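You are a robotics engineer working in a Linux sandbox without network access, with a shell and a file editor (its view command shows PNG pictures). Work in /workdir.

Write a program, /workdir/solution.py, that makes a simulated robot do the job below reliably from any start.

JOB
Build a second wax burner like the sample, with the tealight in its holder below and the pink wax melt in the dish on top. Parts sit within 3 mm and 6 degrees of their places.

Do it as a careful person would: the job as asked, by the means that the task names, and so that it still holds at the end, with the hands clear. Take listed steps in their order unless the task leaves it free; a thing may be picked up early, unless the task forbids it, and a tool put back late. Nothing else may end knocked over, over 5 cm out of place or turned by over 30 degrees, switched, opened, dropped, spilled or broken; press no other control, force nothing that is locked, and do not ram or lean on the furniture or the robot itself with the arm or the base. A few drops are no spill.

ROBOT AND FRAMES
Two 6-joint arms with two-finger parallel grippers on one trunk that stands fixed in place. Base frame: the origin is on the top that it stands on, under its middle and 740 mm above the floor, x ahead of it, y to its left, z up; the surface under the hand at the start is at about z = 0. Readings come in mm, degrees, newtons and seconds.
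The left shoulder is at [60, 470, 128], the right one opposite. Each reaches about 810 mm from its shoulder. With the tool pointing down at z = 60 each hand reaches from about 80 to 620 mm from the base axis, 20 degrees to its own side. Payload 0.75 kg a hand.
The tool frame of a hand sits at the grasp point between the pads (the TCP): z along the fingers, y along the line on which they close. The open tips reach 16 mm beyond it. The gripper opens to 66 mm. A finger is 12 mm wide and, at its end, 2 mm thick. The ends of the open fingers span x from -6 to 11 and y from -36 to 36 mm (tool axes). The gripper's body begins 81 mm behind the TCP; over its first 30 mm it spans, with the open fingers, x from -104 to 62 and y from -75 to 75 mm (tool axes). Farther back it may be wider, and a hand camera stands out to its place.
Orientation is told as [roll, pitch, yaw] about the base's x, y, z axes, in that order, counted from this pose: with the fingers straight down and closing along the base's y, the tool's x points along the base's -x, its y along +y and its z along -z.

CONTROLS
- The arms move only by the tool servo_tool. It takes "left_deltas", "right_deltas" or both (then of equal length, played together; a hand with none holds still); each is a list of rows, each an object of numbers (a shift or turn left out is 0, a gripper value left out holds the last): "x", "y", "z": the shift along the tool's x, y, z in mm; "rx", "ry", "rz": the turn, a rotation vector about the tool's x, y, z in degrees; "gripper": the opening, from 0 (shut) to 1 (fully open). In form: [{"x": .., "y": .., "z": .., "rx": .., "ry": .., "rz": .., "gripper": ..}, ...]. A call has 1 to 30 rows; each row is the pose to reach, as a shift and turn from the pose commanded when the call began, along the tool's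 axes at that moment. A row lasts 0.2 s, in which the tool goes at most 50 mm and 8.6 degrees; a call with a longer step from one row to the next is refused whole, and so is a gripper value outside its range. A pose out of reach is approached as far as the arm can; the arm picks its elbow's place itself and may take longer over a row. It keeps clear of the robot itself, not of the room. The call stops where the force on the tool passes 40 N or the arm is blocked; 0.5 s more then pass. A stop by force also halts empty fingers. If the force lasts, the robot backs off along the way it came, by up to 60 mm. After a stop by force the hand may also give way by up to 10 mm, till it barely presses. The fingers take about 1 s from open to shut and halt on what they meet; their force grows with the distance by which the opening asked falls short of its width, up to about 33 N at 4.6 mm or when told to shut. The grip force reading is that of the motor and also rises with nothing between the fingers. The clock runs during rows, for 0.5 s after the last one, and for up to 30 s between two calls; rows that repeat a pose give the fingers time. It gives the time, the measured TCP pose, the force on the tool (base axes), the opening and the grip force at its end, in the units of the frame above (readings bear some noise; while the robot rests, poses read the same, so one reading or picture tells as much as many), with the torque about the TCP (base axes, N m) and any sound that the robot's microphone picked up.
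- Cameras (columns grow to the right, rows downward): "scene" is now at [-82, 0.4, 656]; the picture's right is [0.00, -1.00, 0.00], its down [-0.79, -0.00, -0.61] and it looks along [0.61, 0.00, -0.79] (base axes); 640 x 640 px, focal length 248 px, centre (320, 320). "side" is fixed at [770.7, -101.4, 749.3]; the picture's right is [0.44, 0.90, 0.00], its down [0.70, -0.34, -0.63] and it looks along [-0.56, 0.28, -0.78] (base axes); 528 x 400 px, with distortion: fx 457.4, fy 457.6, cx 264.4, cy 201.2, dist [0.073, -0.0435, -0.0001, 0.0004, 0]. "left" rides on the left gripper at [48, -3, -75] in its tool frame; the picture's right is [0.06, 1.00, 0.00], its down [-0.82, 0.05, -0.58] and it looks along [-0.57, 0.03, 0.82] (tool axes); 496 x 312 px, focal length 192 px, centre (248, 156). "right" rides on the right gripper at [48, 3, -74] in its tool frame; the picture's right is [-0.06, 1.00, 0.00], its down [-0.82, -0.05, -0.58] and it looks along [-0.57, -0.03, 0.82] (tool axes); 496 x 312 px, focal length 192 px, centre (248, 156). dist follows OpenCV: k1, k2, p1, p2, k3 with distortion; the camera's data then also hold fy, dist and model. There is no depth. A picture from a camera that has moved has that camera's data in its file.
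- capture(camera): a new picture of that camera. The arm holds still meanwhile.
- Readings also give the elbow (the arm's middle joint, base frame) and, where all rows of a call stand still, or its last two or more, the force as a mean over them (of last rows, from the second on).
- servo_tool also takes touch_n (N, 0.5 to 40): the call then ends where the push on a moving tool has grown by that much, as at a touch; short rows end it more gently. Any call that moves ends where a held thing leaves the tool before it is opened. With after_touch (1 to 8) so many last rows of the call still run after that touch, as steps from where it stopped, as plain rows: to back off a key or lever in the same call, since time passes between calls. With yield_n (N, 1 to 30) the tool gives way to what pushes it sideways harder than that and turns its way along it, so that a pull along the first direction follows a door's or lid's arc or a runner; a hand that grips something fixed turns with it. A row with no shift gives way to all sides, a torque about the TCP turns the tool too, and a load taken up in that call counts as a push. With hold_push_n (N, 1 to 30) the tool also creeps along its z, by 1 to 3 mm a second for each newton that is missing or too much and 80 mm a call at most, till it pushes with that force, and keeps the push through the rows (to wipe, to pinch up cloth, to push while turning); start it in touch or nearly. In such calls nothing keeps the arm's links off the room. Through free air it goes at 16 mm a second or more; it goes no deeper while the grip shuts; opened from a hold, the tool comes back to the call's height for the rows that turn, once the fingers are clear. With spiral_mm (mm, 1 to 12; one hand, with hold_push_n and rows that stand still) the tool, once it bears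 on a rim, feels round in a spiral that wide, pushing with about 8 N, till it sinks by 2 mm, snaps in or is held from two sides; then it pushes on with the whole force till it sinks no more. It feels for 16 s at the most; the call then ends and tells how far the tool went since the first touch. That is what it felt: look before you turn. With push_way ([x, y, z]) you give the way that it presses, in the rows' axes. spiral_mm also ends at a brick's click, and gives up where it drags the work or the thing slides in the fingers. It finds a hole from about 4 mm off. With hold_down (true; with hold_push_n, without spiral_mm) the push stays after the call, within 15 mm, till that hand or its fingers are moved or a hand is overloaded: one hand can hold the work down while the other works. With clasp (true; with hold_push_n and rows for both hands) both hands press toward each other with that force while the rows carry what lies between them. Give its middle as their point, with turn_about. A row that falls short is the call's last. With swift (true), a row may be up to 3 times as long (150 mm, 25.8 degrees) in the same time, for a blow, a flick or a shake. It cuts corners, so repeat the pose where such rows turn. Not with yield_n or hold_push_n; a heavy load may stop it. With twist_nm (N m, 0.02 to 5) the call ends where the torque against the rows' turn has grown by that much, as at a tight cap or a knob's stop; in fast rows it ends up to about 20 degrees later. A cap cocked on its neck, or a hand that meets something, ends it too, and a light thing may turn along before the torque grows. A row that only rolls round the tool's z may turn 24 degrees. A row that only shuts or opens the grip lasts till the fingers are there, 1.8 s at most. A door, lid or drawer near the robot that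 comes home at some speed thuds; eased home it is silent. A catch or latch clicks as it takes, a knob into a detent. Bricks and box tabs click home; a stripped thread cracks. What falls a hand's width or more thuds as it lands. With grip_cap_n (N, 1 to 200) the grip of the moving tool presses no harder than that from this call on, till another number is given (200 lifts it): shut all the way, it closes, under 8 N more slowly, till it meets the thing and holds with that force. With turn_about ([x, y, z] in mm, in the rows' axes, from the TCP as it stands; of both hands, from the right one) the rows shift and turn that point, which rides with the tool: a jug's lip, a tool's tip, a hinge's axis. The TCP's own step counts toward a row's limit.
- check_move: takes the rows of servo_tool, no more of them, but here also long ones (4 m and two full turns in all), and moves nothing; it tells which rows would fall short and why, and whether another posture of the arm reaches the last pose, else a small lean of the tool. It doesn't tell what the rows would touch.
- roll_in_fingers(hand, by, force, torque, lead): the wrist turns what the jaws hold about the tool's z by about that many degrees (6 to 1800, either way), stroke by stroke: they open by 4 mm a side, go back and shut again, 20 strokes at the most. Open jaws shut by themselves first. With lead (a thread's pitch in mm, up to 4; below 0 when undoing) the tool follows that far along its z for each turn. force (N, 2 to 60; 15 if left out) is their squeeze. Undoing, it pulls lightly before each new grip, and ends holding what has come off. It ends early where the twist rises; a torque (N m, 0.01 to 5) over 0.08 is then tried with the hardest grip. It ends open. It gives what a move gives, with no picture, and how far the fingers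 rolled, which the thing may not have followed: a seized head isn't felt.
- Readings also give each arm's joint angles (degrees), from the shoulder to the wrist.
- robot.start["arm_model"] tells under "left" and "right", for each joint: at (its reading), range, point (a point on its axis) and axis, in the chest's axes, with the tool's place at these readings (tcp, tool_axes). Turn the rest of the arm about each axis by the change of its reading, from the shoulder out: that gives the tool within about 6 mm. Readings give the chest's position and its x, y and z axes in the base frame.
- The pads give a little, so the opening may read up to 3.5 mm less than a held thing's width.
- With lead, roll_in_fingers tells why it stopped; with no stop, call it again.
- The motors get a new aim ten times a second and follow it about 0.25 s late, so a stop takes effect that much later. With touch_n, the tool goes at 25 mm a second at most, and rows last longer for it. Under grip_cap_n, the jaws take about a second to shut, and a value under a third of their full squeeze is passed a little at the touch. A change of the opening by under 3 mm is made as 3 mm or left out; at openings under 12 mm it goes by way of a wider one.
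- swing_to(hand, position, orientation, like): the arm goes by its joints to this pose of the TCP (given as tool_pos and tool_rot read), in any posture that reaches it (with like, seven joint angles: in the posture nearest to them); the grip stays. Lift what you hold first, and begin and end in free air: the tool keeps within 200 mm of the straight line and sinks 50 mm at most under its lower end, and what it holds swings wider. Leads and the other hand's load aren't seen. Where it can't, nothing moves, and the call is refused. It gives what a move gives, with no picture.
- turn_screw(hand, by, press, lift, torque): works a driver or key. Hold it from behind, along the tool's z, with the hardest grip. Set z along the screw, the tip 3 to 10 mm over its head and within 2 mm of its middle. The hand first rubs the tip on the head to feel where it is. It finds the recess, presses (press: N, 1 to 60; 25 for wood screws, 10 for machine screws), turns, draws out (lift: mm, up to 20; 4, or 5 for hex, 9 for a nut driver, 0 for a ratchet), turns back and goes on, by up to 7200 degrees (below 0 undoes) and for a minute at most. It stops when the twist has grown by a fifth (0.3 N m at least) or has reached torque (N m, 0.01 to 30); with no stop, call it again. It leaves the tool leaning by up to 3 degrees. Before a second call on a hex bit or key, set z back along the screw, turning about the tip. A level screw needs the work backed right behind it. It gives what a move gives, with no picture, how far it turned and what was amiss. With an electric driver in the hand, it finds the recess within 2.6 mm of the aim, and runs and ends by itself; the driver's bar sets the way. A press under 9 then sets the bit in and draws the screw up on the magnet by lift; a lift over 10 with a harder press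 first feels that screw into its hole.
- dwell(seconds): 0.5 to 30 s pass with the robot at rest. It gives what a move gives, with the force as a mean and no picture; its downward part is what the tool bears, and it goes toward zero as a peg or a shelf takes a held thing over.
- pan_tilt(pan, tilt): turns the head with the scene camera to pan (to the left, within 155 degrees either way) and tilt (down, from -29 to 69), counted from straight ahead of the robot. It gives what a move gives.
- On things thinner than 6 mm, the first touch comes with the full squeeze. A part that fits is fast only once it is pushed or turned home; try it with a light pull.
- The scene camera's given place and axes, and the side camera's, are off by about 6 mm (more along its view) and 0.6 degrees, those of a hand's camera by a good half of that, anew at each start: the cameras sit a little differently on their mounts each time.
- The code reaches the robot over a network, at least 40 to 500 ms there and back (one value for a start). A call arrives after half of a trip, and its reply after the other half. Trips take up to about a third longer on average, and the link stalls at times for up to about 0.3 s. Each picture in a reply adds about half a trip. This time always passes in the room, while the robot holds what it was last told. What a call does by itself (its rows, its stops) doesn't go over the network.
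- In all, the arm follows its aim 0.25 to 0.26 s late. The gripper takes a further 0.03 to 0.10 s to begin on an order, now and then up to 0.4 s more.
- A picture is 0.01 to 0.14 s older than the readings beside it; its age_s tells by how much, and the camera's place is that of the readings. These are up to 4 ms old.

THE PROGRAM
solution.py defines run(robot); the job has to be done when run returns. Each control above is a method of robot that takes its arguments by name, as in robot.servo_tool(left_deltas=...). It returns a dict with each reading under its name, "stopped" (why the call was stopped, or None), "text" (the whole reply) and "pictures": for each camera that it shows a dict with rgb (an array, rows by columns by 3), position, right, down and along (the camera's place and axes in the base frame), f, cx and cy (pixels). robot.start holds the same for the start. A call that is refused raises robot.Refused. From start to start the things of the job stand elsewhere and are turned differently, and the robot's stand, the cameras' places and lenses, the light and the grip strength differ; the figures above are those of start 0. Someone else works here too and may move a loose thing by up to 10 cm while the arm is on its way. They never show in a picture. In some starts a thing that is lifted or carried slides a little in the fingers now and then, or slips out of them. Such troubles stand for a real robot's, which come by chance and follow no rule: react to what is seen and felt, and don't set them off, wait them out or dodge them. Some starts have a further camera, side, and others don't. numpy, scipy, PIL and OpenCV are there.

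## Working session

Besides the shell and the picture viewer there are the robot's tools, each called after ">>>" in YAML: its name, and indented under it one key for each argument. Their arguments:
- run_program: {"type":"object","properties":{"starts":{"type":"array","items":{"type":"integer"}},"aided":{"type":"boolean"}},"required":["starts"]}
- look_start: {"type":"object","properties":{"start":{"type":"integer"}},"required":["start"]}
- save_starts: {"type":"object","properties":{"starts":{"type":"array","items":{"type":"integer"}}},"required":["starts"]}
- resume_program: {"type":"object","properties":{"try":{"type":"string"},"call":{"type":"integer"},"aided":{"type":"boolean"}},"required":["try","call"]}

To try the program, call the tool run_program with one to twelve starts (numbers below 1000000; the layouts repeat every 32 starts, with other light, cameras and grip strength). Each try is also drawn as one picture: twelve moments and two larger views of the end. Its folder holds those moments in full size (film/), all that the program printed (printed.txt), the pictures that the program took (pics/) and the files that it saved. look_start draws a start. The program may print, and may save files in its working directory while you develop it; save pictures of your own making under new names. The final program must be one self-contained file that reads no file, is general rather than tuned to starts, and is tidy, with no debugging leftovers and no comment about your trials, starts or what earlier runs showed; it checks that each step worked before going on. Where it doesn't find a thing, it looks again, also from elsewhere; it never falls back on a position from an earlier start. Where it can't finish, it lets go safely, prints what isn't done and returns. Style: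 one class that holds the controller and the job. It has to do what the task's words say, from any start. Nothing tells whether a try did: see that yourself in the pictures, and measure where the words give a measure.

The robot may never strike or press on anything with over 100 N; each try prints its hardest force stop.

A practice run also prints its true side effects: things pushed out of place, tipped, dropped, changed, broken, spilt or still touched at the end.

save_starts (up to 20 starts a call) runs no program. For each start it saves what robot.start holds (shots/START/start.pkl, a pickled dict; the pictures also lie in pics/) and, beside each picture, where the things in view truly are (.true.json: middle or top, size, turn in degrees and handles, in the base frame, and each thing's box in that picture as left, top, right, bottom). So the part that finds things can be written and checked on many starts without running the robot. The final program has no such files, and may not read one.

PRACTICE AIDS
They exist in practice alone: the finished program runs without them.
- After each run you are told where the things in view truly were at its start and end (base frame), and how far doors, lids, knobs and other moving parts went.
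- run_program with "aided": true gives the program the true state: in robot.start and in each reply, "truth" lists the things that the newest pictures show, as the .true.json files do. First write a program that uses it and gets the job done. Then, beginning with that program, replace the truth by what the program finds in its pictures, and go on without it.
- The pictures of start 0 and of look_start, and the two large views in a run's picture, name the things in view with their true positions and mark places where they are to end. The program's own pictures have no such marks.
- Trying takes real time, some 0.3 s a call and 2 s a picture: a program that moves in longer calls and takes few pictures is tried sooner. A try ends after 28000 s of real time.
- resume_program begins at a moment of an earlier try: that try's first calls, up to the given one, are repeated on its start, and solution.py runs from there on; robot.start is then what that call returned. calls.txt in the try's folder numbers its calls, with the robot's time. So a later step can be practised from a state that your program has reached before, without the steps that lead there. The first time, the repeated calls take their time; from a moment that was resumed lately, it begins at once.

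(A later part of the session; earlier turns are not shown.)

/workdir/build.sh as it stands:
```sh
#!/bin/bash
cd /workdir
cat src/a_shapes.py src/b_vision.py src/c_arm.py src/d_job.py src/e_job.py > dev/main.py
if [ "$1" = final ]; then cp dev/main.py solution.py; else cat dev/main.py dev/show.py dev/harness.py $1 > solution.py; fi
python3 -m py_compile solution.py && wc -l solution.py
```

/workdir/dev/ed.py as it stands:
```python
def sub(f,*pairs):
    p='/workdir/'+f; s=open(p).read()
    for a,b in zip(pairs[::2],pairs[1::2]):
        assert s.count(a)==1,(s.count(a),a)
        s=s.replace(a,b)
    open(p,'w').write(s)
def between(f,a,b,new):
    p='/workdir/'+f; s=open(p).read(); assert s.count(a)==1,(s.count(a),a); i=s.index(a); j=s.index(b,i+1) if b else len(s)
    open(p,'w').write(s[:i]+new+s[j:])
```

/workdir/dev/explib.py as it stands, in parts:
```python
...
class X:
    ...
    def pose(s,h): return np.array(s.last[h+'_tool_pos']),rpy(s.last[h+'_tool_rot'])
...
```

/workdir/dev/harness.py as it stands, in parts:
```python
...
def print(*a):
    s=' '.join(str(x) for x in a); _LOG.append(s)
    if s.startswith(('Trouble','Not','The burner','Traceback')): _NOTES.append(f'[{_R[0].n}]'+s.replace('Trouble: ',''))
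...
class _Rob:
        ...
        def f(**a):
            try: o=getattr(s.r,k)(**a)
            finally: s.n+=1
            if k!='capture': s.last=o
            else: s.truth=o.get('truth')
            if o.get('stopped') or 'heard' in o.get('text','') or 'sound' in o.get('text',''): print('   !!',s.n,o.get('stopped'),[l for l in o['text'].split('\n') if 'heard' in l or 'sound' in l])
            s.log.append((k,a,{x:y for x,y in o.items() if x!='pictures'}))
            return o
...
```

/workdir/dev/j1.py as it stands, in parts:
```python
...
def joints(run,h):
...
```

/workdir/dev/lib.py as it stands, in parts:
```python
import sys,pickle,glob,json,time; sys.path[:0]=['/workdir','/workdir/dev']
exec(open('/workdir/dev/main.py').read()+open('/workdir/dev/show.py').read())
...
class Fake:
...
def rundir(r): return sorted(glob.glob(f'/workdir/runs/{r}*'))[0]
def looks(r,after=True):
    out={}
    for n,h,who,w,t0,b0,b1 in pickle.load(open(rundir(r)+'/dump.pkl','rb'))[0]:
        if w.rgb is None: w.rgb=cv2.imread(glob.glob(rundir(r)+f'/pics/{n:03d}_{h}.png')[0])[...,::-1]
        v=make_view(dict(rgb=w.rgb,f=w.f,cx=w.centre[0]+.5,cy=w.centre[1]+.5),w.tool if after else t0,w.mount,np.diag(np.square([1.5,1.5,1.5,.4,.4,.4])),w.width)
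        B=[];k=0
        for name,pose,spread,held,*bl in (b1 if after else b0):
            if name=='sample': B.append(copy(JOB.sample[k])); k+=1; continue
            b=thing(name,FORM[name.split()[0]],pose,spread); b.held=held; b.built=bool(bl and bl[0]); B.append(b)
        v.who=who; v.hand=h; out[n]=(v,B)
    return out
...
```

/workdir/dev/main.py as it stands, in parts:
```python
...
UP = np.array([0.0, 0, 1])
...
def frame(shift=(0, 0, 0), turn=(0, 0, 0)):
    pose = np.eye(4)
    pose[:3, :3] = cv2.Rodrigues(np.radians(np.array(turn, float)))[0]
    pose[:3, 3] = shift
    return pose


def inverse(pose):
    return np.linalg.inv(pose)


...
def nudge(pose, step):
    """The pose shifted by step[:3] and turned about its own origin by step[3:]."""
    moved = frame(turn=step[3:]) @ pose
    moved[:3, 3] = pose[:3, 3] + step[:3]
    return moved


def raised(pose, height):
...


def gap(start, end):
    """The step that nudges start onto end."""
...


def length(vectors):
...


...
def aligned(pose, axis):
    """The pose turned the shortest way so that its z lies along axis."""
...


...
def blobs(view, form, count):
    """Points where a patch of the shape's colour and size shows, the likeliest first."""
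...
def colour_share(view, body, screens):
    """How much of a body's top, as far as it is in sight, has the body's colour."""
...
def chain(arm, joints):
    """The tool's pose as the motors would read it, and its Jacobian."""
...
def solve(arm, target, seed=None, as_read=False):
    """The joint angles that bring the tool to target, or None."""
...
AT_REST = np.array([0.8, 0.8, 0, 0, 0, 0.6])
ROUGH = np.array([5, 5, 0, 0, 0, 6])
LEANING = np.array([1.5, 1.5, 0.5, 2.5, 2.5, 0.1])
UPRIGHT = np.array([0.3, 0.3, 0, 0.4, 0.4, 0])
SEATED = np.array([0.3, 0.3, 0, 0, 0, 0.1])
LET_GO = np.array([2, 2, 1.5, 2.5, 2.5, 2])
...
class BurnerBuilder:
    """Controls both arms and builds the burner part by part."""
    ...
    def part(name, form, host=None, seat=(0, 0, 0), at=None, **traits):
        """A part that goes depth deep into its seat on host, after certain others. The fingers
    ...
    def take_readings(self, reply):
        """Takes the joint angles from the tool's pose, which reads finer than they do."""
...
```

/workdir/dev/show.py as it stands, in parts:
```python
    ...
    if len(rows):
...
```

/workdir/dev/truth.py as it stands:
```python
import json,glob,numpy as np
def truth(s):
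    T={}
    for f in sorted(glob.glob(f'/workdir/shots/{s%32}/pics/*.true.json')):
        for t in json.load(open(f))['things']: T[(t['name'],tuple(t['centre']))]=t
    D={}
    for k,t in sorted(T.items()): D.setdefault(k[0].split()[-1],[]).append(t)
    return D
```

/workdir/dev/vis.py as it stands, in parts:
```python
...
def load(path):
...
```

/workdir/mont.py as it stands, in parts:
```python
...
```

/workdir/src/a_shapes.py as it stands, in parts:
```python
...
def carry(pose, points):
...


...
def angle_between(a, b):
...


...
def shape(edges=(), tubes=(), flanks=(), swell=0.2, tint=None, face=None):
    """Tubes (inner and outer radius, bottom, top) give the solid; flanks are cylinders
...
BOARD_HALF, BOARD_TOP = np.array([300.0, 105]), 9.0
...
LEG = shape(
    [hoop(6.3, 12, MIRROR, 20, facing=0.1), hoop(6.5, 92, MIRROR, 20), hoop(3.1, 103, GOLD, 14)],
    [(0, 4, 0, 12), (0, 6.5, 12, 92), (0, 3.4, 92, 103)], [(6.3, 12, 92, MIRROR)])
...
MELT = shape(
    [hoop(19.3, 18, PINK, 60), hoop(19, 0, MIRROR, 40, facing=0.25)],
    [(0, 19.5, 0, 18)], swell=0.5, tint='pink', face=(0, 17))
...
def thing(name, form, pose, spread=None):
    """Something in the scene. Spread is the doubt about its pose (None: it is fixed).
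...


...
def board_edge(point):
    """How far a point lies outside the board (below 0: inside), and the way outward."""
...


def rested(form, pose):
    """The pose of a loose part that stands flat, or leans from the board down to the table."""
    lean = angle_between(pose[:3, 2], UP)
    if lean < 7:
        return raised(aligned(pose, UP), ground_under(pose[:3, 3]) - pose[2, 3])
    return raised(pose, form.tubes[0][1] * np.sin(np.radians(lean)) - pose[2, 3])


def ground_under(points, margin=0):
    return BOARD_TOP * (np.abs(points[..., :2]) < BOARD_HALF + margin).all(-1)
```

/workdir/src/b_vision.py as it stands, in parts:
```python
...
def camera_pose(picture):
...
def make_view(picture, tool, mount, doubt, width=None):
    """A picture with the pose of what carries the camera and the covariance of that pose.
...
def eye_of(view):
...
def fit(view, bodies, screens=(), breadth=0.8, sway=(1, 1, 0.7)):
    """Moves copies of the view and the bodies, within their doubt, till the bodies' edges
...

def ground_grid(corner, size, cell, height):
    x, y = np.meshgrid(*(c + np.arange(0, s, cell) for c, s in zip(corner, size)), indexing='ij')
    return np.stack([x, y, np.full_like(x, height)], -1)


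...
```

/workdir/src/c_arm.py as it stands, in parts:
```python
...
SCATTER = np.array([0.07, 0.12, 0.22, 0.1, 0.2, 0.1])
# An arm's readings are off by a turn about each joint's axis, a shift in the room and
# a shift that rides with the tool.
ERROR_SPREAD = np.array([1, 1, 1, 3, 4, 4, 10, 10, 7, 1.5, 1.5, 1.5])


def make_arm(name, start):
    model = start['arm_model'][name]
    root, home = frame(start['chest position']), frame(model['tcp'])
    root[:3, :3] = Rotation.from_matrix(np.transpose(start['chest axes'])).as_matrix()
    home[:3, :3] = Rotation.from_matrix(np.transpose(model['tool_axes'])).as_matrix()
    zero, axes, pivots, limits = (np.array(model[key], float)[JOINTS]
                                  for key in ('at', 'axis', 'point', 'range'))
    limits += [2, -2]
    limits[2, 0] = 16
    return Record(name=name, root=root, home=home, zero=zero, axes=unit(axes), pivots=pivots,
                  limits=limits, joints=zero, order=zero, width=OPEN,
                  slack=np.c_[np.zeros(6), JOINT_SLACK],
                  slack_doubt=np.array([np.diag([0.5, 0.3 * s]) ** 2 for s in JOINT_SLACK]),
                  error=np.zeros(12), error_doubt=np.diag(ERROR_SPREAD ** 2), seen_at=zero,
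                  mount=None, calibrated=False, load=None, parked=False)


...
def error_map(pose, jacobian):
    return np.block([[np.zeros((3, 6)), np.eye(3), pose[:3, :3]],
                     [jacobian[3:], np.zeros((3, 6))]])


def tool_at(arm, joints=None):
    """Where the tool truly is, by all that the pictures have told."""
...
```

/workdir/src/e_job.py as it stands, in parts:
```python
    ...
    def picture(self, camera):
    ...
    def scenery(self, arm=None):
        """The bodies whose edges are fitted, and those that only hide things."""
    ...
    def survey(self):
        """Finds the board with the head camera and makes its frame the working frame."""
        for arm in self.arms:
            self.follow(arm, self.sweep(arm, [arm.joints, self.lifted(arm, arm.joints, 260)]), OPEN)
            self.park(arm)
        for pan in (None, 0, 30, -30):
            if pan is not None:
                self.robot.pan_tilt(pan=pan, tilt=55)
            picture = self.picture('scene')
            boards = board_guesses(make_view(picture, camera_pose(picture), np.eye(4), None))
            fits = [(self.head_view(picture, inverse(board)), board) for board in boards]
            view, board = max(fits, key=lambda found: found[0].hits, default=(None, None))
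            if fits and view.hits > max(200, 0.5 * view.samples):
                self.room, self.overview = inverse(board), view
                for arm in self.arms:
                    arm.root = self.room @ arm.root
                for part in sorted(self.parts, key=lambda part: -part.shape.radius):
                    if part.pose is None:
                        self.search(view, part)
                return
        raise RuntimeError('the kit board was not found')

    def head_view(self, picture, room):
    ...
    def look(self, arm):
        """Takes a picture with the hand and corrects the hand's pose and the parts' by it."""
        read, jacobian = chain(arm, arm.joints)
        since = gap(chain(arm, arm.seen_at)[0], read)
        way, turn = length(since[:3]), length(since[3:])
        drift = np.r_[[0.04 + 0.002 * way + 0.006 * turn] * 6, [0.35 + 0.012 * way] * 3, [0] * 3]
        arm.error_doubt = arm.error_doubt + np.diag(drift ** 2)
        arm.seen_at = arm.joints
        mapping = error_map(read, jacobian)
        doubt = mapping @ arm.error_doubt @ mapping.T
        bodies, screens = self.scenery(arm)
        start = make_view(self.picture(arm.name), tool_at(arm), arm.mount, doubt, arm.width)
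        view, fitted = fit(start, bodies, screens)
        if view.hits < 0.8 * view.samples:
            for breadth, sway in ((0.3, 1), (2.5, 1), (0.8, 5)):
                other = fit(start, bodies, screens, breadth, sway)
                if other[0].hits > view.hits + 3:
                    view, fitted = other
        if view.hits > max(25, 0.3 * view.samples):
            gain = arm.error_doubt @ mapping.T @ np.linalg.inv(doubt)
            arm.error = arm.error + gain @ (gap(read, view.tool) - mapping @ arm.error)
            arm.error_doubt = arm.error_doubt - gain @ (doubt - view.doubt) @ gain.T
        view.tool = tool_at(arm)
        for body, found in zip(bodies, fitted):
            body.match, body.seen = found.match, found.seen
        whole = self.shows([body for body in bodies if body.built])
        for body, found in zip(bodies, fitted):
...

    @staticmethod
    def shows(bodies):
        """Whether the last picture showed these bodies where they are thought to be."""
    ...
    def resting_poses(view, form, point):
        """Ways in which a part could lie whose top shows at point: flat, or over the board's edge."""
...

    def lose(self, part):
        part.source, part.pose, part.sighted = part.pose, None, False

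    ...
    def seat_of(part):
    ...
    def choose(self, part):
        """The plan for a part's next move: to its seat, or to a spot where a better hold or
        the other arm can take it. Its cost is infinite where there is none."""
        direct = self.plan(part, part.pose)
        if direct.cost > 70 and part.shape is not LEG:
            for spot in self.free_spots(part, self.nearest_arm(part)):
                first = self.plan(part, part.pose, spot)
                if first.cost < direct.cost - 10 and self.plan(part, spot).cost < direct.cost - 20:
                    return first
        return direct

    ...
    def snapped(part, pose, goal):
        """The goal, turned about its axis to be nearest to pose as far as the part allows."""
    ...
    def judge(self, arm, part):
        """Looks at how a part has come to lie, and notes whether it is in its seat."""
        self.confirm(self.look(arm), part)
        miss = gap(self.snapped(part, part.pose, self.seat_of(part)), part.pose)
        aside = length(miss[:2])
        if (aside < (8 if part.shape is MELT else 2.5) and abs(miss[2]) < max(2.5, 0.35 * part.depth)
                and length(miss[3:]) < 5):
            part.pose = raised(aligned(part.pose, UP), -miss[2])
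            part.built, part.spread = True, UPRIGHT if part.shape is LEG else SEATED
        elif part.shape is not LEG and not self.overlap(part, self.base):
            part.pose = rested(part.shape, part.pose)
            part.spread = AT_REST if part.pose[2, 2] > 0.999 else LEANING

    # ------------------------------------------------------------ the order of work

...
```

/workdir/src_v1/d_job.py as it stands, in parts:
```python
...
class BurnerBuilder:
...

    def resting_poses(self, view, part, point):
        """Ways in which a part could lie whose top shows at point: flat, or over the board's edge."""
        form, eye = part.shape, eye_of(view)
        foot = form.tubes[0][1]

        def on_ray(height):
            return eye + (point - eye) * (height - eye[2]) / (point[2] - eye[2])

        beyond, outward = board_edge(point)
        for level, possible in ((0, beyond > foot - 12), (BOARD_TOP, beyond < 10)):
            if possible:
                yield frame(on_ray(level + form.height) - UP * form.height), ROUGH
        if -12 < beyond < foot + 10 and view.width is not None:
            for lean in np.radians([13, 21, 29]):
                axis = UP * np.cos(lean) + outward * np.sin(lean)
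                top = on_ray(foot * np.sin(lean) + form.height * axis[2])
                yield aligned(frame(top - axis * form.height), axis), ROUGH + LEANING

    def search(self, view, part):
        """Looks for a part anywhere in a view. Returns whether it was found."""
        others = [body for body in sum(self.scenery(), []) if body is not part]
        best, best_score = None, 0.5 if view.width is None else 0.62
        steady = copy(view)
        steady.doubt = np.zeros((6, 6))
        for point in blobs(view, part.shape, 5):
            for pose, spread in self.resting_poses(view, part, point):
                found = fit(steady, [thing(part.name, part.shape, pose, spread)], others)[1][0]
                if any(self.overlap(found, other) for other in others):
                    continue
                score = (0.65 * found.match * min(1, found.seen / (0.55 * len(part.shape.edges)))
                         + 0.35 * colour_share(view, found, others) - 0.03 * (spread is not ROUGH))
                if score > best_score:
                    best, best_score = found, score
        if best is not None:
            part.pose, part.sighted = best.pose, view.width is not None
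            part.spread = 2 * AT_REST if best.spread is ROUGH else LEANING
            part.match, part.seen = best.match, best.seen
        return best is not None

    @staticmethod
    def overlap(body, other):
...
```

```bash
cd /workdir && python3 - <<'EOF'
import sys; sys.path.insert(0,'/workdir/dev')
from ed import *
sub('dev/lib.py',"""def looks(r,after=True):
    out={}
""","""def picfiles(r):
    d=rundir(r); fs=[f for f in sorted(glob.glob(d+'/pics/*.png'),key=lambda f:int(f.split('/')[-1].split('_')[0])) if '/000_' not in f]
    ns=[int(l.split()[0]) for l in open(d+'/calls.txt') if 'capture' in l]
    return dict(zip(ns,fs))
def looks(r,after=True):
    out={}; PF=picfiles(r)
""","glob.glob(rundir(r)+f'/pics/{n:03d}_{h}.png')[0]","PF[n]")
EOF
cat > dev/k1.py <<'EOF'
from lib import *
def data(r):
    d,log,room=pickle.load(open(rundir(r)+'/dump.pkl','rb')); s=int(r.split('start')[1])
    b=BurnerBuilder(Fake(pickle.load(open(f'/workdir/shots/{s%32}/start.pkl','rb')))); b.room=room
    for a in b.arms: a.root=room@a.root
    out={'left':[],'right':[]}
    for n,h,who,w,t0,b0,b1 in d:
        k=n-1
        while log[k][0]=='capture': k-=1
        b.take_readings(log[k][2]); a=b.arms[h=='right']; read,J=chain(a,a.joints)
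        out[h].append(dict(n=n,who=who,q=a.joints.copy(),read=read,J=J,tool=w.tool,e=gap(read,w.tool),corr=gap(t0,w.tool),hits=getattr(w,'hits',0),samples=getattr(w,'samples',1),doubt=w.doubt,load=any(x[3] for x in b1)))
    return out,room
if __name__=='__main__':
  for r in sys.argv[1:]:
    D,room=data(r); print(r); R=room[:3,:3].T; last=None
    for x in D['left']:
        if last is None or np.abs(x['q']-last).max()>9:
            print(x['n'],x['who'][:5],np.round(x['q']),'e',np.round(R@x['e'][:3],1),np.round(R@x['e'][3:],1),'corr',np.round(R@x['corr'][:3],1),x['hits'],x['samples'])
        last=x['q']
EOF
python3 dev/k1.py 011_start4 011_start3 | sed -E 's/ +/ /g'
```

```text
011_start4
11 calib [41. 13. 80. -0. 87. 0.] e [15.3 9. 1.1] [ 2.7 -1.8 -3.7] corr [15.3 9. 1.1] 647 665
13 inspe [41. 20. 84. 1. 61. 12.] e [13.3 7.5 0.6] [ 3.2 -2.2 -4.2] corr [-1.9 -1.5 -0.6] 219 229
15 pick [40. 40. 58. 3. 81. -5.] e [14.2 7.7 -0.7] [ 2.6 -1.7 -4. ] corr [ 0.8 0.2 -1.3] 335 350
29 check [42. 19. 97. 3. 65. -3.] e [14.4 8.5 0.6] [ 2.4 -1.5 -4.9] corr [0.1 1. 1.1] 451 475
45 pick [ 33. 46. 58. 35. 60. -33.] e [ 9.3 4. -7.1] [ 2.7 -2.5 -4. ] corr [-5.4 -4.6 -7.6] 176 184
55 check [ 59. 22. 96. -38. 77. 118.] e [16.9 3.6 6.8] [ 3.1 -1.6 -4.1] corr [ 9.1 1.7 15.4] 471 505
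72 check [ 38. 12. 106. 13. 55. 80.] e [13.1 7. -0.1] [ 3. -1.4 -4.7] corr [-3.3 2.3 -5. ] 332 356
82 pick [ 38. -6. 110. -9. 74. -93.] e [15.4 9. 2.3] [ 3.2 -1.5 -4.1] corr [8.9 8.2 3.8] 501 515
90 pick [ 38. 0. 119. -11. 59. -90.] e [15.6 7.7 2. ] [ 3. -1.1 -5. ] corr [ 0. -1. -0.5] 293 312
96 check [47. 16. 92. 2. 84. 0.] e [16. 9.7 0.9] [ 1.9 -1.6 -4.5] corr [-3.5 -1.1 -0.8] 461 499
116 judge [44. 12. 87. 5. 88. -3.] e [15.1 9.8 0.1] [ 2.2 -2. -4. ] corr [ 0. 0.3 -0.1] 958 1001
118 pick [26. 5. 97. 3. 78. -4.] e [14. 9.2 0.1] [ 3.1 -1.4 -4.3] corr [-1.4 -1.4 -0.4] 775 791
124 pick [ 26. 10. 105. 3. 65. -3.] e [13.4 9. 0.3] [ 2.9 -1.2 -5. ] corr [-0.2 -0.2 0.3] 388 406
129 check [43. 22. 82. 4. 77. -2.] e [13.9 8.9 -0.1] [ 2.5 -2.3 -4.4] corr [ 0.5 0.8 -0. ] 421 440
139 judge [43. 19. 76. 4. 84. -2.] e [14.1 8.9 0.2] [ 2.5 -2.2 -3.8] corr [0.3 0.2 0.4] 660 663
141 pick [23. 13. 85. 4. 82. -6.] e [13.6 8.9 0.2] [ 3.2 -1.2 -4.1] corr [-0.6 -0.9 -0. ] 596 627
145 pick [23. 18. 93. 3. 69. -6.] e [13.8 8.1 -0.3] [ 3. -1.1 -4.6] corr [ 0.3 -0.6 -0.4] 306 326
151 check [ 35. 13. 95. 3. 72. -25.] e [14.5 8.6 0.4] [ 2.8 -1.6 -4.4] corr [0.7 1.9 0.7] 457 495
160 judge [ 35. 11. 88. 4. 80. -25.] e [14.3 8.9 0.3] [ 2.8 -1.7 -4. ] corr [ 0.2 0.4 -0. ] 814 842
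162 pick [58. 43. 52. 3. 85. 28.] e [13.3 7.3 -0.5] [ 1.8 -2.8 -3.8] corr [-1.3 -3.2 -0.6] 286 296
177 check [46. 13. 88. 4. 78. 17.] e [14.3 8.7 0.3] [ 2.4 -2.3 -4.1] corr [0.9 1. 0.9] 304 334
201 pick [68. 50. 42. 2. 69. -8.] e [11.5 6. 0. ] [ 2.5 -3.1 -3.8] corr [-2.4 -1.1 -0.8] 168 174
215 check [ 35. -8. 118. 24. 40. -36.] e [ 9.2 7.7 -4.3] [ 3.2 -2.6 -4.7] corr [-2.8 0.8 -5. ] 294 308
230 inspe [66. 28. 71. 3. 82. 7.] e [14.8 8.4 0.6] [ 1.3 -2.7 -4. ] corr [ 3.7 -0.5 6. ] 170 171
232 pick [67. 29. 78. 3. 72. -8.] e [14.4 7.7 0.5] [ 1.4 -2.6 -4.5] corr [-0.1 -0.1 -0.1] 142 143
241 check [42. 14. 82. 3. 88. -1.] e [14.4 10.4 -0.5] [ 2.3 -2.2 -4. ] corr [-0.4 1.2 -1. ] 474 489
011_start3
11 calib [42. 6. 91. -1. 84. -0.] e [-1.6 -6.8 1. ] [ 0.8 -3.3 0.1] corr [-1.6 -6.8 1. ] 648 665
13 inspe [39. 32. 63. 3. 88. 4.] e [-2.5 -6.4 -0.1] [ 1.2 -3.2 0.4] corr [-0.8 0.4 -1.1] 183 186
15 pick [39. 34. 69. 3. 79. 3.] e [-2.3 -6.5 -2. ] [ 0.8 -3.6 -0.1] corr [ 0.2 -0.1 -1.9] 260 267
25 check [ 40. 15. 103. 3. 67. 5.] e [-2.1 -7. -0.5] [ 1. -3. -0.7] corr [ 0.2 -0.2 1.2] 396 418
38 inspe [ 51. 39. 58. 12. 56. -18.] e [ -2.7 -10.2 -1.3] [-0.1 -2.5 0.1] corr [-0.8 -3.4 -1. ] 64 64
40 pick [55. 47. 52. -2. 52. 7.] e [ -3.8 -13.4 -1.1] [-0.5 -3.5 -0.2] corr [-1.1 -3.3 0.1] 134 137
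54 check [ 49. -4. 130. -30. 30. 56.] e [ -6.9 -13.3 4.2] [-0.6 -2.1 -2.1] corr [-3.3 -0.1 5.9] 505 515
67 pick [ 36. -10. 115. -8. 74. -102.] e [-3.1 -7.8 1.9] [ 1.7 -3.7 -0.2] corr [ 3. 4.6 -2.2] 358 424
71 pick [ 34. -4. 124. -11. 60. -99.] e [-2.3 -7.6 1.7] [ 0.8 -3.2 -1.1] corr [ 0.2 -0.6 -0.4] 303 316
76 check [44. 12. 98. 1. 84. -7.] e [-1.8 -7.3 -1.2] [ 0.9 -3.3 -0.3] corr [ 2.6 2.2 -3.2] 462 477
86 judge [45. 11. 88. 2. 93. -7.] e [-2.3 -7.3 -1.6] [ 0.9 -3.5 0.1] corr [-0.4 -0.2 0.2] 992 1013
88 pick [ 23. 1. 100. 3. 80. -12.] e [-2.5 -3.9 -0.2] [ 2. -2.9 -0.1] corr [-0.2 3.7 1.5] 804 817
93 pick [ 23. 6. 110. 3. 66. -12.] e [-2.8 -4.4 -0.2] [ 1.6 -2.9 -0.6] corr [ 0.1 -0.5 0.2] 380 388
98 check [42. 18. 88. 3. 76. 7.] e [-2.7 -6.8 -1. ] [ 0.8 -3.4 -0.2] corr [ 0. -2.8 -0.8] 475 494
111 judge [41. 15. 82. 4. 85. 6.] e [-3. -6.1 -0.9] [ 0.8 -3.5 0.2] corr [-0.3 -0.1 0.6] 753 755
113 pick [20. 10. 89. 3. 83. -0.] e [-2.6 -3.6 -0.4] [ 2.1 -2.9 0.2] corr [0.2 2.9 0.5] 490 499
118 pick [21. 15. 98. 3. 70. 0.] e [-3.2 -3.2 -0.3] [ 1.9 -2.7 -0.4] corr [-0.9 0.4 -0. ] 287 300
123 check [ 33. 10. 100. 4. 72. 26.] e [-2. -4.7 -0.7] [ 1.1 -3.2 -0.2] corr [ 0.2 -0.5 -0.2] 543 560
133 judge [33. 7. 93. 3. 81. 27.] e [-2. -4.7 -1. ] [ 1.2 -3.3 0.2] corr [-0.1 -0.1 0.3] 733 741
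135 pick [58. 35. 68. 2. 80. 21.] e [-3.4 -9.4 -1.7] [-0.3 -3.5 -0.1] corr [-1. -5.3 -0.6] 295 306
147 check [45. 9. 94. 3. 79. 9.] e [-2.7 -7.4 -0.5] [ 0.7 -3.4 0.1] corr [0.8 2. 1.6] 354 375
159 inspe [66. 31. 66. 2. 71. 1.] e [ -4.8 -12.7 0.1] [-0.5 -3.2 0.3] corr [-1.9 -6.1 0.8] 138 138
174 check [ 37. -1. 104. 8. 67. -31.] e [-3.6 -6.7 -0.3] [ 0.9 -3.6 0.1] corr [ 1.3 5.1 -0.5] 399 407
185 pick [40. 41. 59. 16. 64. 6.] e [-2.5 -7.5 -4.5] [ 0.1 -2.7 0. ] corr [ 0.4 -1.3 -3.8] 187 191
198 check [ 76. 28. 95. -18. 94. 152.] e [ -4.4 -10.9 -0.6] [-1.6 -2.4 -2.1] corr [-4.4 -2.9 4.6] 244 272
212 pick [ 62. 5. 116. 3. 61. -4.] e [-3.4 -7.9 -0.1] [-0.7 -2.7 -1.1] corr [2.2 1.2 0.9] 333 338
221 check [40. 9. 88. 3. 88. 4.] e [-2.5 -6.1 -1.9] [ 0.7 -3.8 0.1] corr [ 1. 4.7 -1.5] 451 469
```

```bash
cd /workdir && cat > dev/k2.py <<'EOF'
from k1 import *
from scipy.optimize import minimize
def feats(x):
    read,J=x['read'],x['J']; R=read[:3,:3]; Z=np.zeros((3,3)); I=np.eye(3)
    F={}
    for i in range(6): F[f'lever{i}']=J[:,i:i+1]
    for i in range(6): F[f'turn{i}']=np.r_[np.zeros(3),J[3:,i]][:,None]
    F['shiftxy']=np.r_[I,Z][:,:2]; F['shiftz']=np.r_[I,Z][:,2:]
    F['toolxy']=np.r_[R,Z][:,:2]; F['toolz']=np.r_[R,Z][:,2:]
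    F['toolrot']=np.r_[Z,R]
    p=read[:3,3]; rot=np.r_[np.radians(np.cross(I,p)).T,I]
    F['tilt']=rot[:,:2]; F['yaw']=rot[:,2:]
    for i in (1,2,4): F[f'sag{i}']=J[:,i:i+1]*J[2,i]/7
    return F
sets=[]
for r in sys.argv[1:]:
    D,room=data(r)
    for h in D:
        last=None; S=[]
        for x in D[h]:
            if x['samples']>200 and x['hits']>0.935*x['samples'] and (last is None or np.abs(x['q']-last).max()>8): S.append(x); last=x['q']
        if len(S)>5: sets.append(S)
print([len(S) for S in sets])
names=list(feats(sets[0][0]))
pre=[]
for S in sets:
    Fs=[feats(x) for x in S]; G=[(lambda A:A@A.T)(np.vstack([F[k] for F in Fs])) for k in names]; pre.append((np.array(G),np.concatenate([x['e'] for x in S])))
def nll(l,use):
    s=np.exp(2*l); t=0
    for G,e in pre:
        K=np.tensordot(s[:-2]*use,G,1)+np.diag(np.tile(np.r_[[s[-2]]*3,[s[-1]]*3],len(e)//6)); L=np.linalg.cholesky(K); z=np.linalg.solve(L,e); t+=.5*z@z+np.log(np.diag(L)).sum()
    return t
for lab,f in (('old',lambda k:k.startswith(('turn','shift','toolxy','toolz'))),('all',lambda k:1),('lever',lambda k:not k.startswith(('turn','sag'))),('nosag',lambda k:not k.startswith('sag'))):
    use=np.array([bool(f(k)) for k in names],float); r=minimize(nll,np.r_[np.zeros(len(names)),-.5,-1.5],args=(use,),method='L-BFGS-B',bounds=[(-5,3)]*(len(names)+2))
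    print(lab,round(r.fun,1),{k:round(float(np.exp(v)),2) for k,v,u in zip(names+['np','nr'],r.x,np.r_[use,1,1]) if u and v>-3})
EOF
OMP_NUM_THREADS=1 python3 dev/k2.py 011_start0 011_start1 011_start2 011_start3 011_start4 011_start5
```

```text
[19, 23, 24, 21, 21, 14]
old -73.0 {'turn0': 0.76, 'turn1': 0.15, 'turn2': 0.15, 'turn3': 3.06, 'turn4': 1.74, 'turn5': 1.96, 'shiftxy': 12.08, 'shiftz': 1.98, 'toolxy': 1.97, 'toolz': 2.69, 'np': 1.44, 'nr': 0.14}
all -447.4 {'lever0': 0.69, 'lever2': 0.17, 'lever3': 2.83, 'lever4': 1.62, 'lever5': 1.27, 'turn0': 0.21, 'turn1': 0.28, 'turn2': 0.29, 'turn3': 0.45, 'turn4': 0.1, 'turn5': 1.43, 'shiftxy': 13.5, 'shiftz': 1.45, 'toolxy': 1.81, 'toolz': 3.37, 'toolrot': 0.13, 'tilt': 0.12, 'yaw': 0.44, 'sag2': 0.15, 'np': 0.45, 'nr': 0.12}
lever -423.4 {'lever0': 0.78, 'lever1': 0.14, 'lever2': 0.21, 'lever3': 2.94, 'lever4': 1.7, 'lever5': 1.96, 'shiftxy': 13.71, 'shiftz': 2.0, 'toolxy': 1.77, 'toolz': 3.21, 'toolrot': 0.12, 'tilt': 0.13, 'yaw': 0.44, 'np': 0.49, 'nr': 0.13}
nosag -447.2 {'lever0': 0.68, 'lever2': 0.2, 'lever3': 2.83, 'lever4': 1.63, 'lever5': 1.31, 'turn0': 0.21, 'turn1': 0.29, 'turn2': 0.29, 'turn3': 0.46, 'turn4': 0.07, 'turn5': 1.38, 'shiftxy': 13.48, 'shiftz': 1.54, 'toolxy': 1.8, 'toolz': 3.31, 'toolrot': 0.13, 'tilt': 0.12, 'yaw': 0.46, 'np': 0.45, 'nr': 0.12}
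```

```bash
cd /workdir && cat > dev/k3.py <<'EOF'
from k1 import *
from scipy.optimize import minimize
sets=[]
for r in sys.argv[1:]:
    D,room=data(r); s=int(r.split('start')[1]); b=BurnerBuilder(Fake(pickle.load(open(f'/workdir/shots/{s%32}/start.pkl','rb'))))
    for h in D:
        a=b.arms[h=='right']; a.root=room@a.root
        S=[x for x in D[h] if x['samples']>200 and x['hits']>0.935*x['samples']]
        if len(S)>5: sets.append((S,a))
        if len(S): print(r,h,np.round(a.zero),room[:3,:3].T@S[0]['e'][:3],room[:3,:3].T@S[0]['e'][3:], np.round(S[0]['q']))
def feats(x,a,ref):
    read,J=x['read'],x['J'].copy(); R=read[:3,:3]; Z=np.zeros((3,3)); I=np.eye(3)
    if ref is not None: J[:3]-=ref[:3]
    F={}
    for i in range(6): F[f'lever{i}']=J[:,i:i+1]
    F['shiftxy']=np.r_[I,Z][:,:2]; F['shiftz']=np.r_[I,Z][:,2:]
    F['toolxy']=np.r_[R,Z][:,:2]; F['toolz']=np.r_[R,Z][:,2:]
    F['toolrot']=np.r_[Z,R]
    p=read[:3,3]; rot=np.r_[np.radians(np.cross(I,p)).T,I]
    F['tilt']=rot[:,:2]; F['yaw']=rot[:,2:]
    return F
for lab in ('none','start','first'):
    pre=[]
    for S,a in sets:
        ref={'none':None,'start':chain(a,a.zero)[1],'first':S[0]['J']}[lab]
        Fs=[feats(x,a,ref) for x in S]; names=list(Fs[0]); G=[(lambda A:A@A.T)(np.vstack([F[k] for F in Fs])) for k in names]
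        way=np.r_[0,np.cumsum([length(gap(p['read'],q['read'])[:3])+3*length(gap(p['read'],q['read'])[3:])+2 for p,q in zip(S,S[1:])])]
        pre.append((np.array(G),np.concatenate([x['e'] for x in S]),np.abs(way[:,None]-way)))
    def nll(l):
        s=np.exp(2*l); t=0
        for G,e,W in pre:
            K=np.tensordot(s[:-3],G,1)+np.kron(np.exp(-W/np.exp(l[-1])/30),np.diag(np.r_[[s[-3]]*3,[s[-2]]*3])); L=np.linalg.cholesky(K); z=np.linalg.solve(L,e); t+=.5*z@z+np.log(np.diag(L)).sum()
        return t
    r=minimize(nll,np.r_[np.zeros(len(names)),-.5,-1.5,0],method='L-BFGS-B',bounds=[(-4,3)]*(len(names)+3),options=dict(maxiter=40))
    print(lab,round(r.fun,1),{k:round(float(np.exp(v)),2) for k,v in zip(names+['np','nr','L/30'],r.x)},flush=True)
EOF
OMP_NUM_THREADS=2 timeout 500 python3 dev/k3.py 011_start0 011_start1 011_start2 011_start3 011_start4 011_start5
```

```text
011_start0 left [ 25.  -7.  80.   0. 108.  25.] [1.51 7.   2.35] [-0.68  1.92 -0.16] [43. 12. 81. -0. 87.  1.]
011_start0 right [ 64.  46.  19.   0. 117.  64.] [ 2.58 11.35 -0.45] [-0.88 -4.83  4.  ] [66. 16. 75. -1. 88.  2.]
011_start1 left [ 38.  -1.  81.   0. 101.  38.] [-2.18 -0.06  0.79] [ 1.37 -2.57  0.41] [45. 13. 81. -1. 87.  0.]
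011_start1 right [ 54.  29.  49.   0. 103.  54.] [-4.79 -5.12  2.94] [-2.33  1.54 -0.78] [51. 18. 72.  1. 87. -1.]
011_start2 left [20.  3. 87.  0. 91. 20.] [-21.49 -23.28   2.9 ] [-4.11  0.38  3.74] [50. 12. 82. -1. 86.  1.]
011_start2 right [ 55.  36.  37.   0. 108.  55.] [-17.19 -20.73   2.17] [ 2.14  2.34 -0.95] [40. 24. 66. -5. 75. 10.]
011_start3 left [ 7. -2. 87. -0. 96.  7.] [-1.64 -6.82  0.95] [ 0.76 -3.31  0.12] [42.  6. 91. -1. 84. -0.]
011_start4 left [ 37.  -4.  81.  -0. 104.  37.] [15.26  8.96  1.14] [ 2.74 -1.81 -3.68] [41. 13. 80. -0. 87.  0.]
011_start4 right [ 56.  45.  21.   0. 116.  56.] [13.99  0.66  1.51] [-1.29  2.11 -1.64] [55. 13. 95. -1. 71. -3.]
011_start5 left [ 10. -16.  99.  -0.  98.  10.] [-10.73 -14.02  -5.63] [ 1.6  -4.16 -1.71] [41.  3. 94. -1. 83.  1.]
011_start5 right [ 64.  37.  35.   0. 109.  63.] [-15.63 -10.17   1.29] [ 0.7  -1.75  0.7 ] [70. 16. 76. -1. 88.  1.]
none -1460.5 {'lever0': 0.66, 'lever1': 0.05, 'lever2': 0.25, 'lever3': 2.88, 'lever4': 1.67, 'lever5': 1.93, 'shiftxy': 13.41, 'shiftz': 1.53, 'toolxy': 1.69, 'toolz': 3.34, 'toolrot': 0.12, 'tilt': 0.14, 'yaw': 0.56, 'np': 0.54, 'nr': 0.12, 'L/30': 4.28}
start -1465.4 {'lever0': 0.6, 'lever1': 0.11, 'lever2': 0.28, 'lever3': 2.88, 'lever4': 1.64, 'lever5': 1.94, 'shiftxy': 11.35, 'shiftz': 1.13, 'toolxy': 1.7, 'toolz': 3.02, 'toolrot': 0.12, 'tilt': 0.15, 'yaw': 0.62, 'np': 0.54, 'nr': 0.12, 'L/30': 4.22}
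first -1464.5 {'lever0': 0.6, 'lever1': 0.13, 'lever2': 0.28, 'lever3': 2.91, 'lever4': 1.63, 'lever5': 1.95, 'shiftxy': 12.64, 'shiftz': 1.09, 'toolxy': 1.7, 'toolz': 2.97, 'toolrot': 0.12, 'tilt': 0.15, 'yaw': 0.61, 'np': 0.54, 'nr': 0.12, 'L/30': 4.21}
```

```bash
cd /workdir && python3 - <<'EOF'
import sys; sys.path.insert(0,'/workdir/dev')
from ed import *
sub('src/c_arm.py',
"""# An arm's readings are off by a turn about each joint's axis, a shift in the room and
# a shift that rides with the tool.
ERROR_SPREAD = np.array([1, 1, 1, 3, 4, 4, 10, 10, 7, 1.5, 1.5, 1.5])
""","""# An arm's readings are off by a turn of each joint, a shift and turn of the room, a shift
# that rides with the tool, and a little play, which changes as the arm moves.
PLAY = np.array([0.7, 0.7, 0.7, 0.17, 0.17, 0.17])
ERROR_SPREAD = np.r_[0.8, 0.2, 0.35, 3.2, 1.9, 2.2, 10, 10, 2.5, 0.2, 0.2, 0.7, 2, 2, 3.5, PLAY]
""",
"error=np.zeros(12), error_doubt=np.diag(ERROR_SPREAD ** 2), seen_at=zero,","error=0 * ERROR_SPREAD, error_doubt=np.diag(ERROR_SPREAD ** 2), seen_at=zero,",
"""    return np.block([[np.zeros((3, 6)), np.eye(3), pose[:3, :3]],
                     [jacobian[3:], np.zeros((3, 6))]])
""","""    room = np.eye(6)
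    room[:3, 3:] = np.radians(np.cross(pose[:3, 3], np.eye(3)))
    return np.hstack([jacobian, room, np.vstack([pose[:3, :3], np.zeros((3, 3))]), np.eye(6)])
""")
sub('src/b_vision.py',"""def ground_grid(""","""def best_fit(view, bodies, screens):
    \"\"\"The best of several fits that begin at different places and search more or less widely.\"\"\"
    best = fit(view, bodies, screens)
    still = np.zeros(6)
    tries = [(still, 0.3, 1), (still, 2.5, 1), (still, 0.8, 5)]
    tries += [(1.2 * side * step, 0.5, 1) for step in np.linalg.cholesky(view.doubt).T
              for side in (-1, 1) if length(step[:3]) + 3 * length(step[3:]) > 2]
    for step, breadth, sway in tries:
        start = copy(view)
        start.tool = nudge(view.tool, step)
        other = fit(start, bodies, screens, breadth, sway)
        if other[0].hits > 1.015 * best[0].hits + 3:
            best = other
    return best


def ground_grid(""")
between('src/e_job.py',"        since = gap(chain(arm, arm.seen_at)[0], read)","        if view.hits > max(25","""        since = gap(chain(arm, arm.seen_at)[0], read)
        kept = np.ones(len(ERROR_SPREAD))
        kept[-6:] = np.exp(-(length(since[:3]) + 3 * length(since[3:]) + 5) / 120)
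        fresh = ERROR_SPREAD ** 2 * (1 - kept ** 2 + 0.003 * (1 - kept[-1]))
        arm.error, arm.seen_at = arm.error * kept, arm.joints
        arm.error_doubt = arm.error_doubt * np.outer(kept, kept) + np.diag(fresh)
        mapping = error_map(read, jacobian)
        doubt = mapping @ arm.error_doubt @ mapping.T
        bodies, screens = self.scenery(arm)
        start = make_view(self.picture(arm.name), tool_at(arm), arm.mount, doubt, arm.width)
        view, fitted = best_fit(start, bodies, screens)
""")
sub('src/e_job.py',"""            fits = [(self.head_view(picture, inverse(board)), board) for board in boards]
            view, board = max(fits, key=lambda found: found[0].hits, default=(None, None))
            if fits and view.hits > max(200, 0.5 * view.samples):
                self.room, self.overview = inverse(board), view
""","""            views = [self.head_view(picture, inverse(board)) for board in boards]
            view = max(views, key=lambda view: view.hits, default=None)
            if views and view.hits > max(200, 0.5 * view.samples):
                midway = frame(eye_of(view) / 2)
                level = aligned(camera_pose(picture) @ inverse(view.tool) @ midway, UP) @ inverse(midway)
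                self.room, self.overview = inverse(raised(level, -level[2, 3])), view
""")
EOF
./build.sh; python3 - <<'EOF'
import sys; sys.path.insert(0,'/workdir/dev')
from lib import *
p=frame((30,40,50)); print(error_map(p,np.zeros((6,6)))[:3,9:12], gap(p,frame(turn=(0,0,1))@p), gap(p,frame(turn=(1,0,0))@p))
EOF
```

```text
1493 solution.py
[[ 0.    0.87 -0.7 ]
 [-0.87  0.    0.52]
 [ 0.7  -0.52  0.  ]] [-0.7   0.52  0.    0.    0.    1.  ] [ 0.   -0.88  0.69  1.    0.    0.  ]
```

```bash
cd /workdir && python3 - <<'EOF'
import sys; sys.path.insert(0,'/workdir/dev')
from ed import *
between('src/a_shapes.py',"def rested(form, pose):","def ground_under",'''def rested(form, pose):
    """The pose of a loose part that stands flat, or leans from the board down to the table."""
    lean = angle_between(pose[:3, 2], UP)
    if lean < 7:
        return raised(aligned(pose, UP), ground_under(pose[:3, 3]) - pose[2, 3])
    return raised(pose, form.tubes[0][1] * np.sin(np.radians(lean)) - pose[2, 3])


def misfit(form, pose):
    """By how much a part at rest in this pose would miss the board's edge or cut into it."""
    beyond, foot = board_edge(pose[:3, 3])[0], form.tubes[0][1]
    lean = np.radians(angle_between(pose[:3, 2], UP))
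    if lean > np.radians(7):
        return abs(pose[2, 3] + beyond * np.tan(lean) - BOARD_TOP)
    return max(beyond if pose[2, 3] > BOARD_TOP / 2 else foot - beyond, 0)


''')
between('src/e_job.py',"    @staticmethod\n    def resting_poses","    def lose(self",'''    def resting_poses(self, view, part, point):
        """Ways in which a part could lie whose top shows at point: flat, over the board's edge,
        in its seat, or on something else."""
        eye, form = eye_of(view), part.shape
        foot = form.tubes[0][1]

        def on_ray(height):
            return eye + (point - eye) * (height - eye[2]) / (point[2] - eye[2])

        beyond, outward = board_edge(point)
        levels = [(0, ROUGH)] * int(beyond > foot - 12) + [(BOARD_TOP, ROUGH)] * int(beyond < 10)
        for other in (self.base, *self.parts) if view.width is not None else ():
            if other is not part and other.pose is not None and not other.held:
                top = carry(other.pose, UP * other.shape.height)
                if length(on_ray(top[2] + form.height) - UP * form.height - top) < other.shape.radius:
                    levels += [(top[2], ROUGH + LET_GO), (top[2] - 5, ROUGH + LET_GO)]
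        for turn in (0, 30, 60, 90) if form.tint == 'wood' else (0,):
            for level, spread in levels:
                yield frame(on_ray(level + form.height) - UP * form.height, UP * turn), spread
            if -12 < beyond < foot + 10 and view.width is not None:
                for lean in np.radians([13, 21, 29]):
                    axis = UP * np.cos(lean) + outward * np.sin(lean)
                    top = on_ray(foot * np.sin(lean) + form.height * axis[2])
                    yield aligned(frame(top - axis * form.height, UP * turn), axis), ROUGH + LEANING

    def search(self, view, part):
        """Looks for a part anywhere in a view. Returns whether it was found."""
        if part.shape is LEG:
            return False
        others = [body for body in sum(self.scenery(), []) if body is not part]
        near = view.width is not None
        best, best_score = None, 0.62 if near else 0.5
        steady = copy(view)
        steady.doubt = np.zeros((6, 6))
        guesses = [(self.seat_of(part), LET_GO)] if near and part.host.built else []
        for point in blobs(view, part.shape, 5):
            if near or all(length((point - spot)[:2]) > 25 for spot in part.not_at):
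                guesses += self.resting_poses(view, part, point)
        for pose, spread in guesses:
            found = fit(steady, [thing(part.name, part.shape, pose, spread)], others)[1][0]
            grounded = spread[2] < 1
            if any(self.overlap(found, other) for other in (others if grounded else self.sample)):
                continue
            leans = angle_between(found.pose[:3, 2], UP) > 7
            score = (0.65 * found.match * min(1, found.seen / (0.55 * len(part.shape.edges)))
                     + 0.35 * colour_share(view, found, others))
            score -= 0.03 * near * misfit(part.shape, found.pose) + 0.01 * leans if grounded else 0.04
            if score > best_score and (not grounded or leans == (spread is not ROUGH)):
                best, best_score = found, score
        if best is not None:
            part.pose, part.sighted, part.match, part.seen = best.pose, near, best.match, best.seen
            self.classify(part)
        return best is not None

    @staticmethod
    def overlap(body, other):
        """Whether a body lies within the outline of another one that stands on the ground."""
        apart = length((body.pose - other.pose)[:2, 3])
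        return other.shape.radius > 0 and apart < body.shape.radius + other.shape.radius - 8

    def classify(self, part):
        """Notes whether a part is in its seat, on the ground, or on something else."""
        if part.host.built:
            miss = gap(self.snapped(part, part.pose, self.seat_of(part)), part.pose)
            part.built = (length(miss[:2]) < (8 if part.shape is MELT else 2.5)
                          and abs(miss[2]) < max(2.5, 0.35 * part.depth) and length(miss[3:]) < 5)
        if part.built:
            part.pose = raised(aligned(part.pose, UP), -miss[2])
            part.spread = UPRIGHT if part.shape is LEG else SEATED
        elif part.shape is LEG or part.pose[2, 3] > BOARD_TOP + 5:
            part.spread = LET_GO
        else:
            part.pose = rested(part.shape, part.pose)
            part.spread = AT_REST if part.pose[2, 2] > 0.999 else LEANING

''')
between('src/e_job.py',"        miss = gap(self.snapped(part, part.pose, self.seat_of(part)), part.pose)\n        aside","    # ------------------------------------------------------------ the order","        self.classify(part)\n\n")
sub('src/e_job.py',"if direct.cost > 70 and","if direct.cost > 55 and")
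EOF
./build.sh; cd dev; OMP_NUM_THREADS=1 python3 v2.py 2>&1 | tail -36
```

```text
1516 solution.py
Traceback (most recent call last):
  File "/workdir/dev/v2.py", line 2, in <module>
    exec(open('dev/main.py').read()+open('dev/show.py').read())
         ~~~~^^^^^^^^^^^^^^^
FileNotFoundError: [Errno 2] No such file or directory: 'dev/main.py'
```

```bash
cd /workdir && cat dev/v2.py; OMP_NUM_THREADS=1 python3 dev/v2.py 2>&1 | tail -36 | cut -c1-200
```

```text
import sys,pickle,time; sys.path[:0]=['.','dev']
exec(open('dev/main.py').read()+open('dev/show.py').read())
from mont import mont
from truth import truth
np.set_printoptions(precision=1,suppress=True,linewidth=200)
class Fake:
    Refused=KeyError
    def __init__(s,st): s.start=st
    def capture(s,camera): return s.start
    def pan_tilt(s,**k): pass
class B(BurnerBuilder):
    def follow(s,*a,**k): pass
    def park(s,a): pass
    def head_view(s,p,r):
        v=super().head_view(p,r); s.vs.append(v); return v
def make(s):
    st=pickle.load(open(f'shots/{s}/start.pkl','rb')); b=B(Fake(st)); b.vs=[]; return b
if __name__=='__main__':
  for s in range(32):
    b=make(s); t=time.time()
    try: b.survey()
    except RuntimeError as e: print(s,e,[(v.hits,v.samples) for v in b.vs[:4]]); continue
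    T=truth(s); K=inverse(b.room); bd=(T.get('board') or T['base'])[0]; KT=frame((*bd['centre'][:2],0),(0,0,bd['yaw']))@frame((0,0 if 'board' in T else -38,0))
    out=[]
    for p in b.parts:
        if p.name in('holder','tealight','dish','melt'):
            if p.pose is None: out.append(p.name+' NONE')
            elif p.name in T: out.append(f"{p.name} {length((carry(p.pose,(0,0,p.shape.height/2))-carry(inverse(KT),T[p.name][0]['centre']))[:2]):.0f}")
    print(s,gap(KT,K)[[0,1,5]],sorted([int(v.hits) for v in b.vs])[::-1],out,round(time.time()-t,1))
0 [-3.7 -1.8  0.4] [1360, 647] ['holder 1', 'tealight 1', 'dish 2', 'melt 1'] 0.9
1 [ 2.9 -2.  -0.6] [1364, 533] ['holder 1', 'tealight 2', 'dish 1', 'melt 2'] 0.9
2 [ 6.2 -0.6 -0.2] [1390, 1390, 1389, 560, 558, 548] ['holder 0', 'tealight 7', 'dish 3', 'melt 6'] 1.4
3 [ 0.6 -0.5  0. ] [1373, 509] ['holder 1', 'tealight 3', 'dish 1', 'melt 6'] 0.9
4 [7.6 6.  0.1] [1397, 703] ['holder 0', 'tealight 7', 'dish 4', 'melt 1'] 1.0
5 [-5.6 -3.   0.3] [1349, 692] ['holder 1', 'tealight 5', 'dish 814', 'melt NONE'] 0.9
6 [-5.1  6.7  0.4] [1360, 608] ['holder 1', 'tealight 2', 'dish 1', 'melt 1'] 0.9
7 [4.6 0.4 0.1] [1399, 583] ['holder NONE', 'tealight 1', 'dish 1', 'melt 1'] 1.0
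8 [1.9 3.6 0.2] [1373, 685] ['holder 1', 'tealight 2', 'dish 9', 'melt 1'] 0.9
9 [ 1.7 -1.3 -0.5] [1374, 571] ['holder 9', 'tealight 2', 'dish 2', 'melt 7'] 0.9
10 [ 10.7 -10.   -0.3] [1317, 650] ['holder 0', 'tealight 6', 'dish 1', 'melt 3'] 0.9
11 [10.7  2.5 -0.4] [1363, 609] ['holder 1', 'tealight 3', 'dish 2', 'melt 4'] 0.9
12 [-0.4  3.7 -0.2] [1355, 662] ['holder 0', 'tealight 5', 'dish 1', 'melt 2'] 0.9
13 [-4.  -0.9  0.3] [1357, 769] ['holder 1', 'tealight 2', 'dish 0', 'melt 0'] 0.9
14 [-4.8  3.5 -0.1] [1332, 568] ['holder NONE', 'tealight 2', 'dish 13', 'melt 3'] 0.9
15 [-1.7  2.8  1. ] [1369, 722] ['holder 1', 'tealight 176', 'dish 1', 'melt 1'] 0.9
16 [ 0.3 -4.4  0.7] [1358, 589] ['holder 2', 'tealight 1', 'dish 2', 'melt 1'] 1.0
17 [2.8 1.9 0.4] [1355, 636] ['holder 0', 'tealight 1', 'dish 5', 'melt 1'] 1.0
18 [-7.9  2.4  0.1] [1407, 551] ['holder 1', 'tealight 1', 'dish 6', 'melt 1'] 1.0
19 [0.2 3.5 0.3] [1344, 563] ['holder 2', 'tealight 3', 'dish 1', 'melt 2'] 1.0
20 [-1.3 -5.1  0. ] [1369, 673] ['holder 11', 'tealight 10', 'dish 3', 'melt 1'] 0.9
21 [4.8 6.3 1. ] [1375, 608] ['holder 2', 'tealight 8', 'dish 368', 'melt 1'] 0.9
22 [  8.5 -10.9  -0.4] [1404, 706] ['holder 9', 'tealight 2', 'dish 1', 'melt 1'] 0.9
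23 [ 2.1 -4.3  0.6] [1382, 571] ['holder 1', 'tealight 3', 'dish 432', 'melt 1'] 0.9
24 [-0.8  1.9 -0. ] [1344, 790] ['holder 0', 'tealight 1', 'dish 5', 'melt 1'] 0.9
25 [-1.3 -3.3 -0.2] [1332, 592] ['holder 3', 'tealight 7', 'dish 1', 'melt 2'] 0.9
26 [ 5.9  2.7 -0.9] [1369, 696] ['holder 1', 'tealight 2', 'dish 2', 'melt 2'] 0.9
27 [6.1 8.4 0.7] [1395, 615] ['holder 1', 'tealight 1', 'dish 2', 'melt 1'] 0.9
28 [3.1 4.4 0.7] [1355, 751] ['holder 7', 'tealight 1', 'dish 1', 'melt 0'] 0.9
29 [ 3.7 -7.  -0.3] [1382, 579] ['holder 1', 'tealight 6', 'dish 0', 'melt 6'] 1.0
30 [12.5  6.  -0.3] [1428, 630] ['holder 1', 'tealight 1', 'dish 1', 'melt 1'] 0.9
31 [11.8 -0.2 -0.7] [1359, 1355, 1354, 649, 643, 593] ['holder 4', 'tealight 3', 'dish 2', 'melt 3'] 1.3
```

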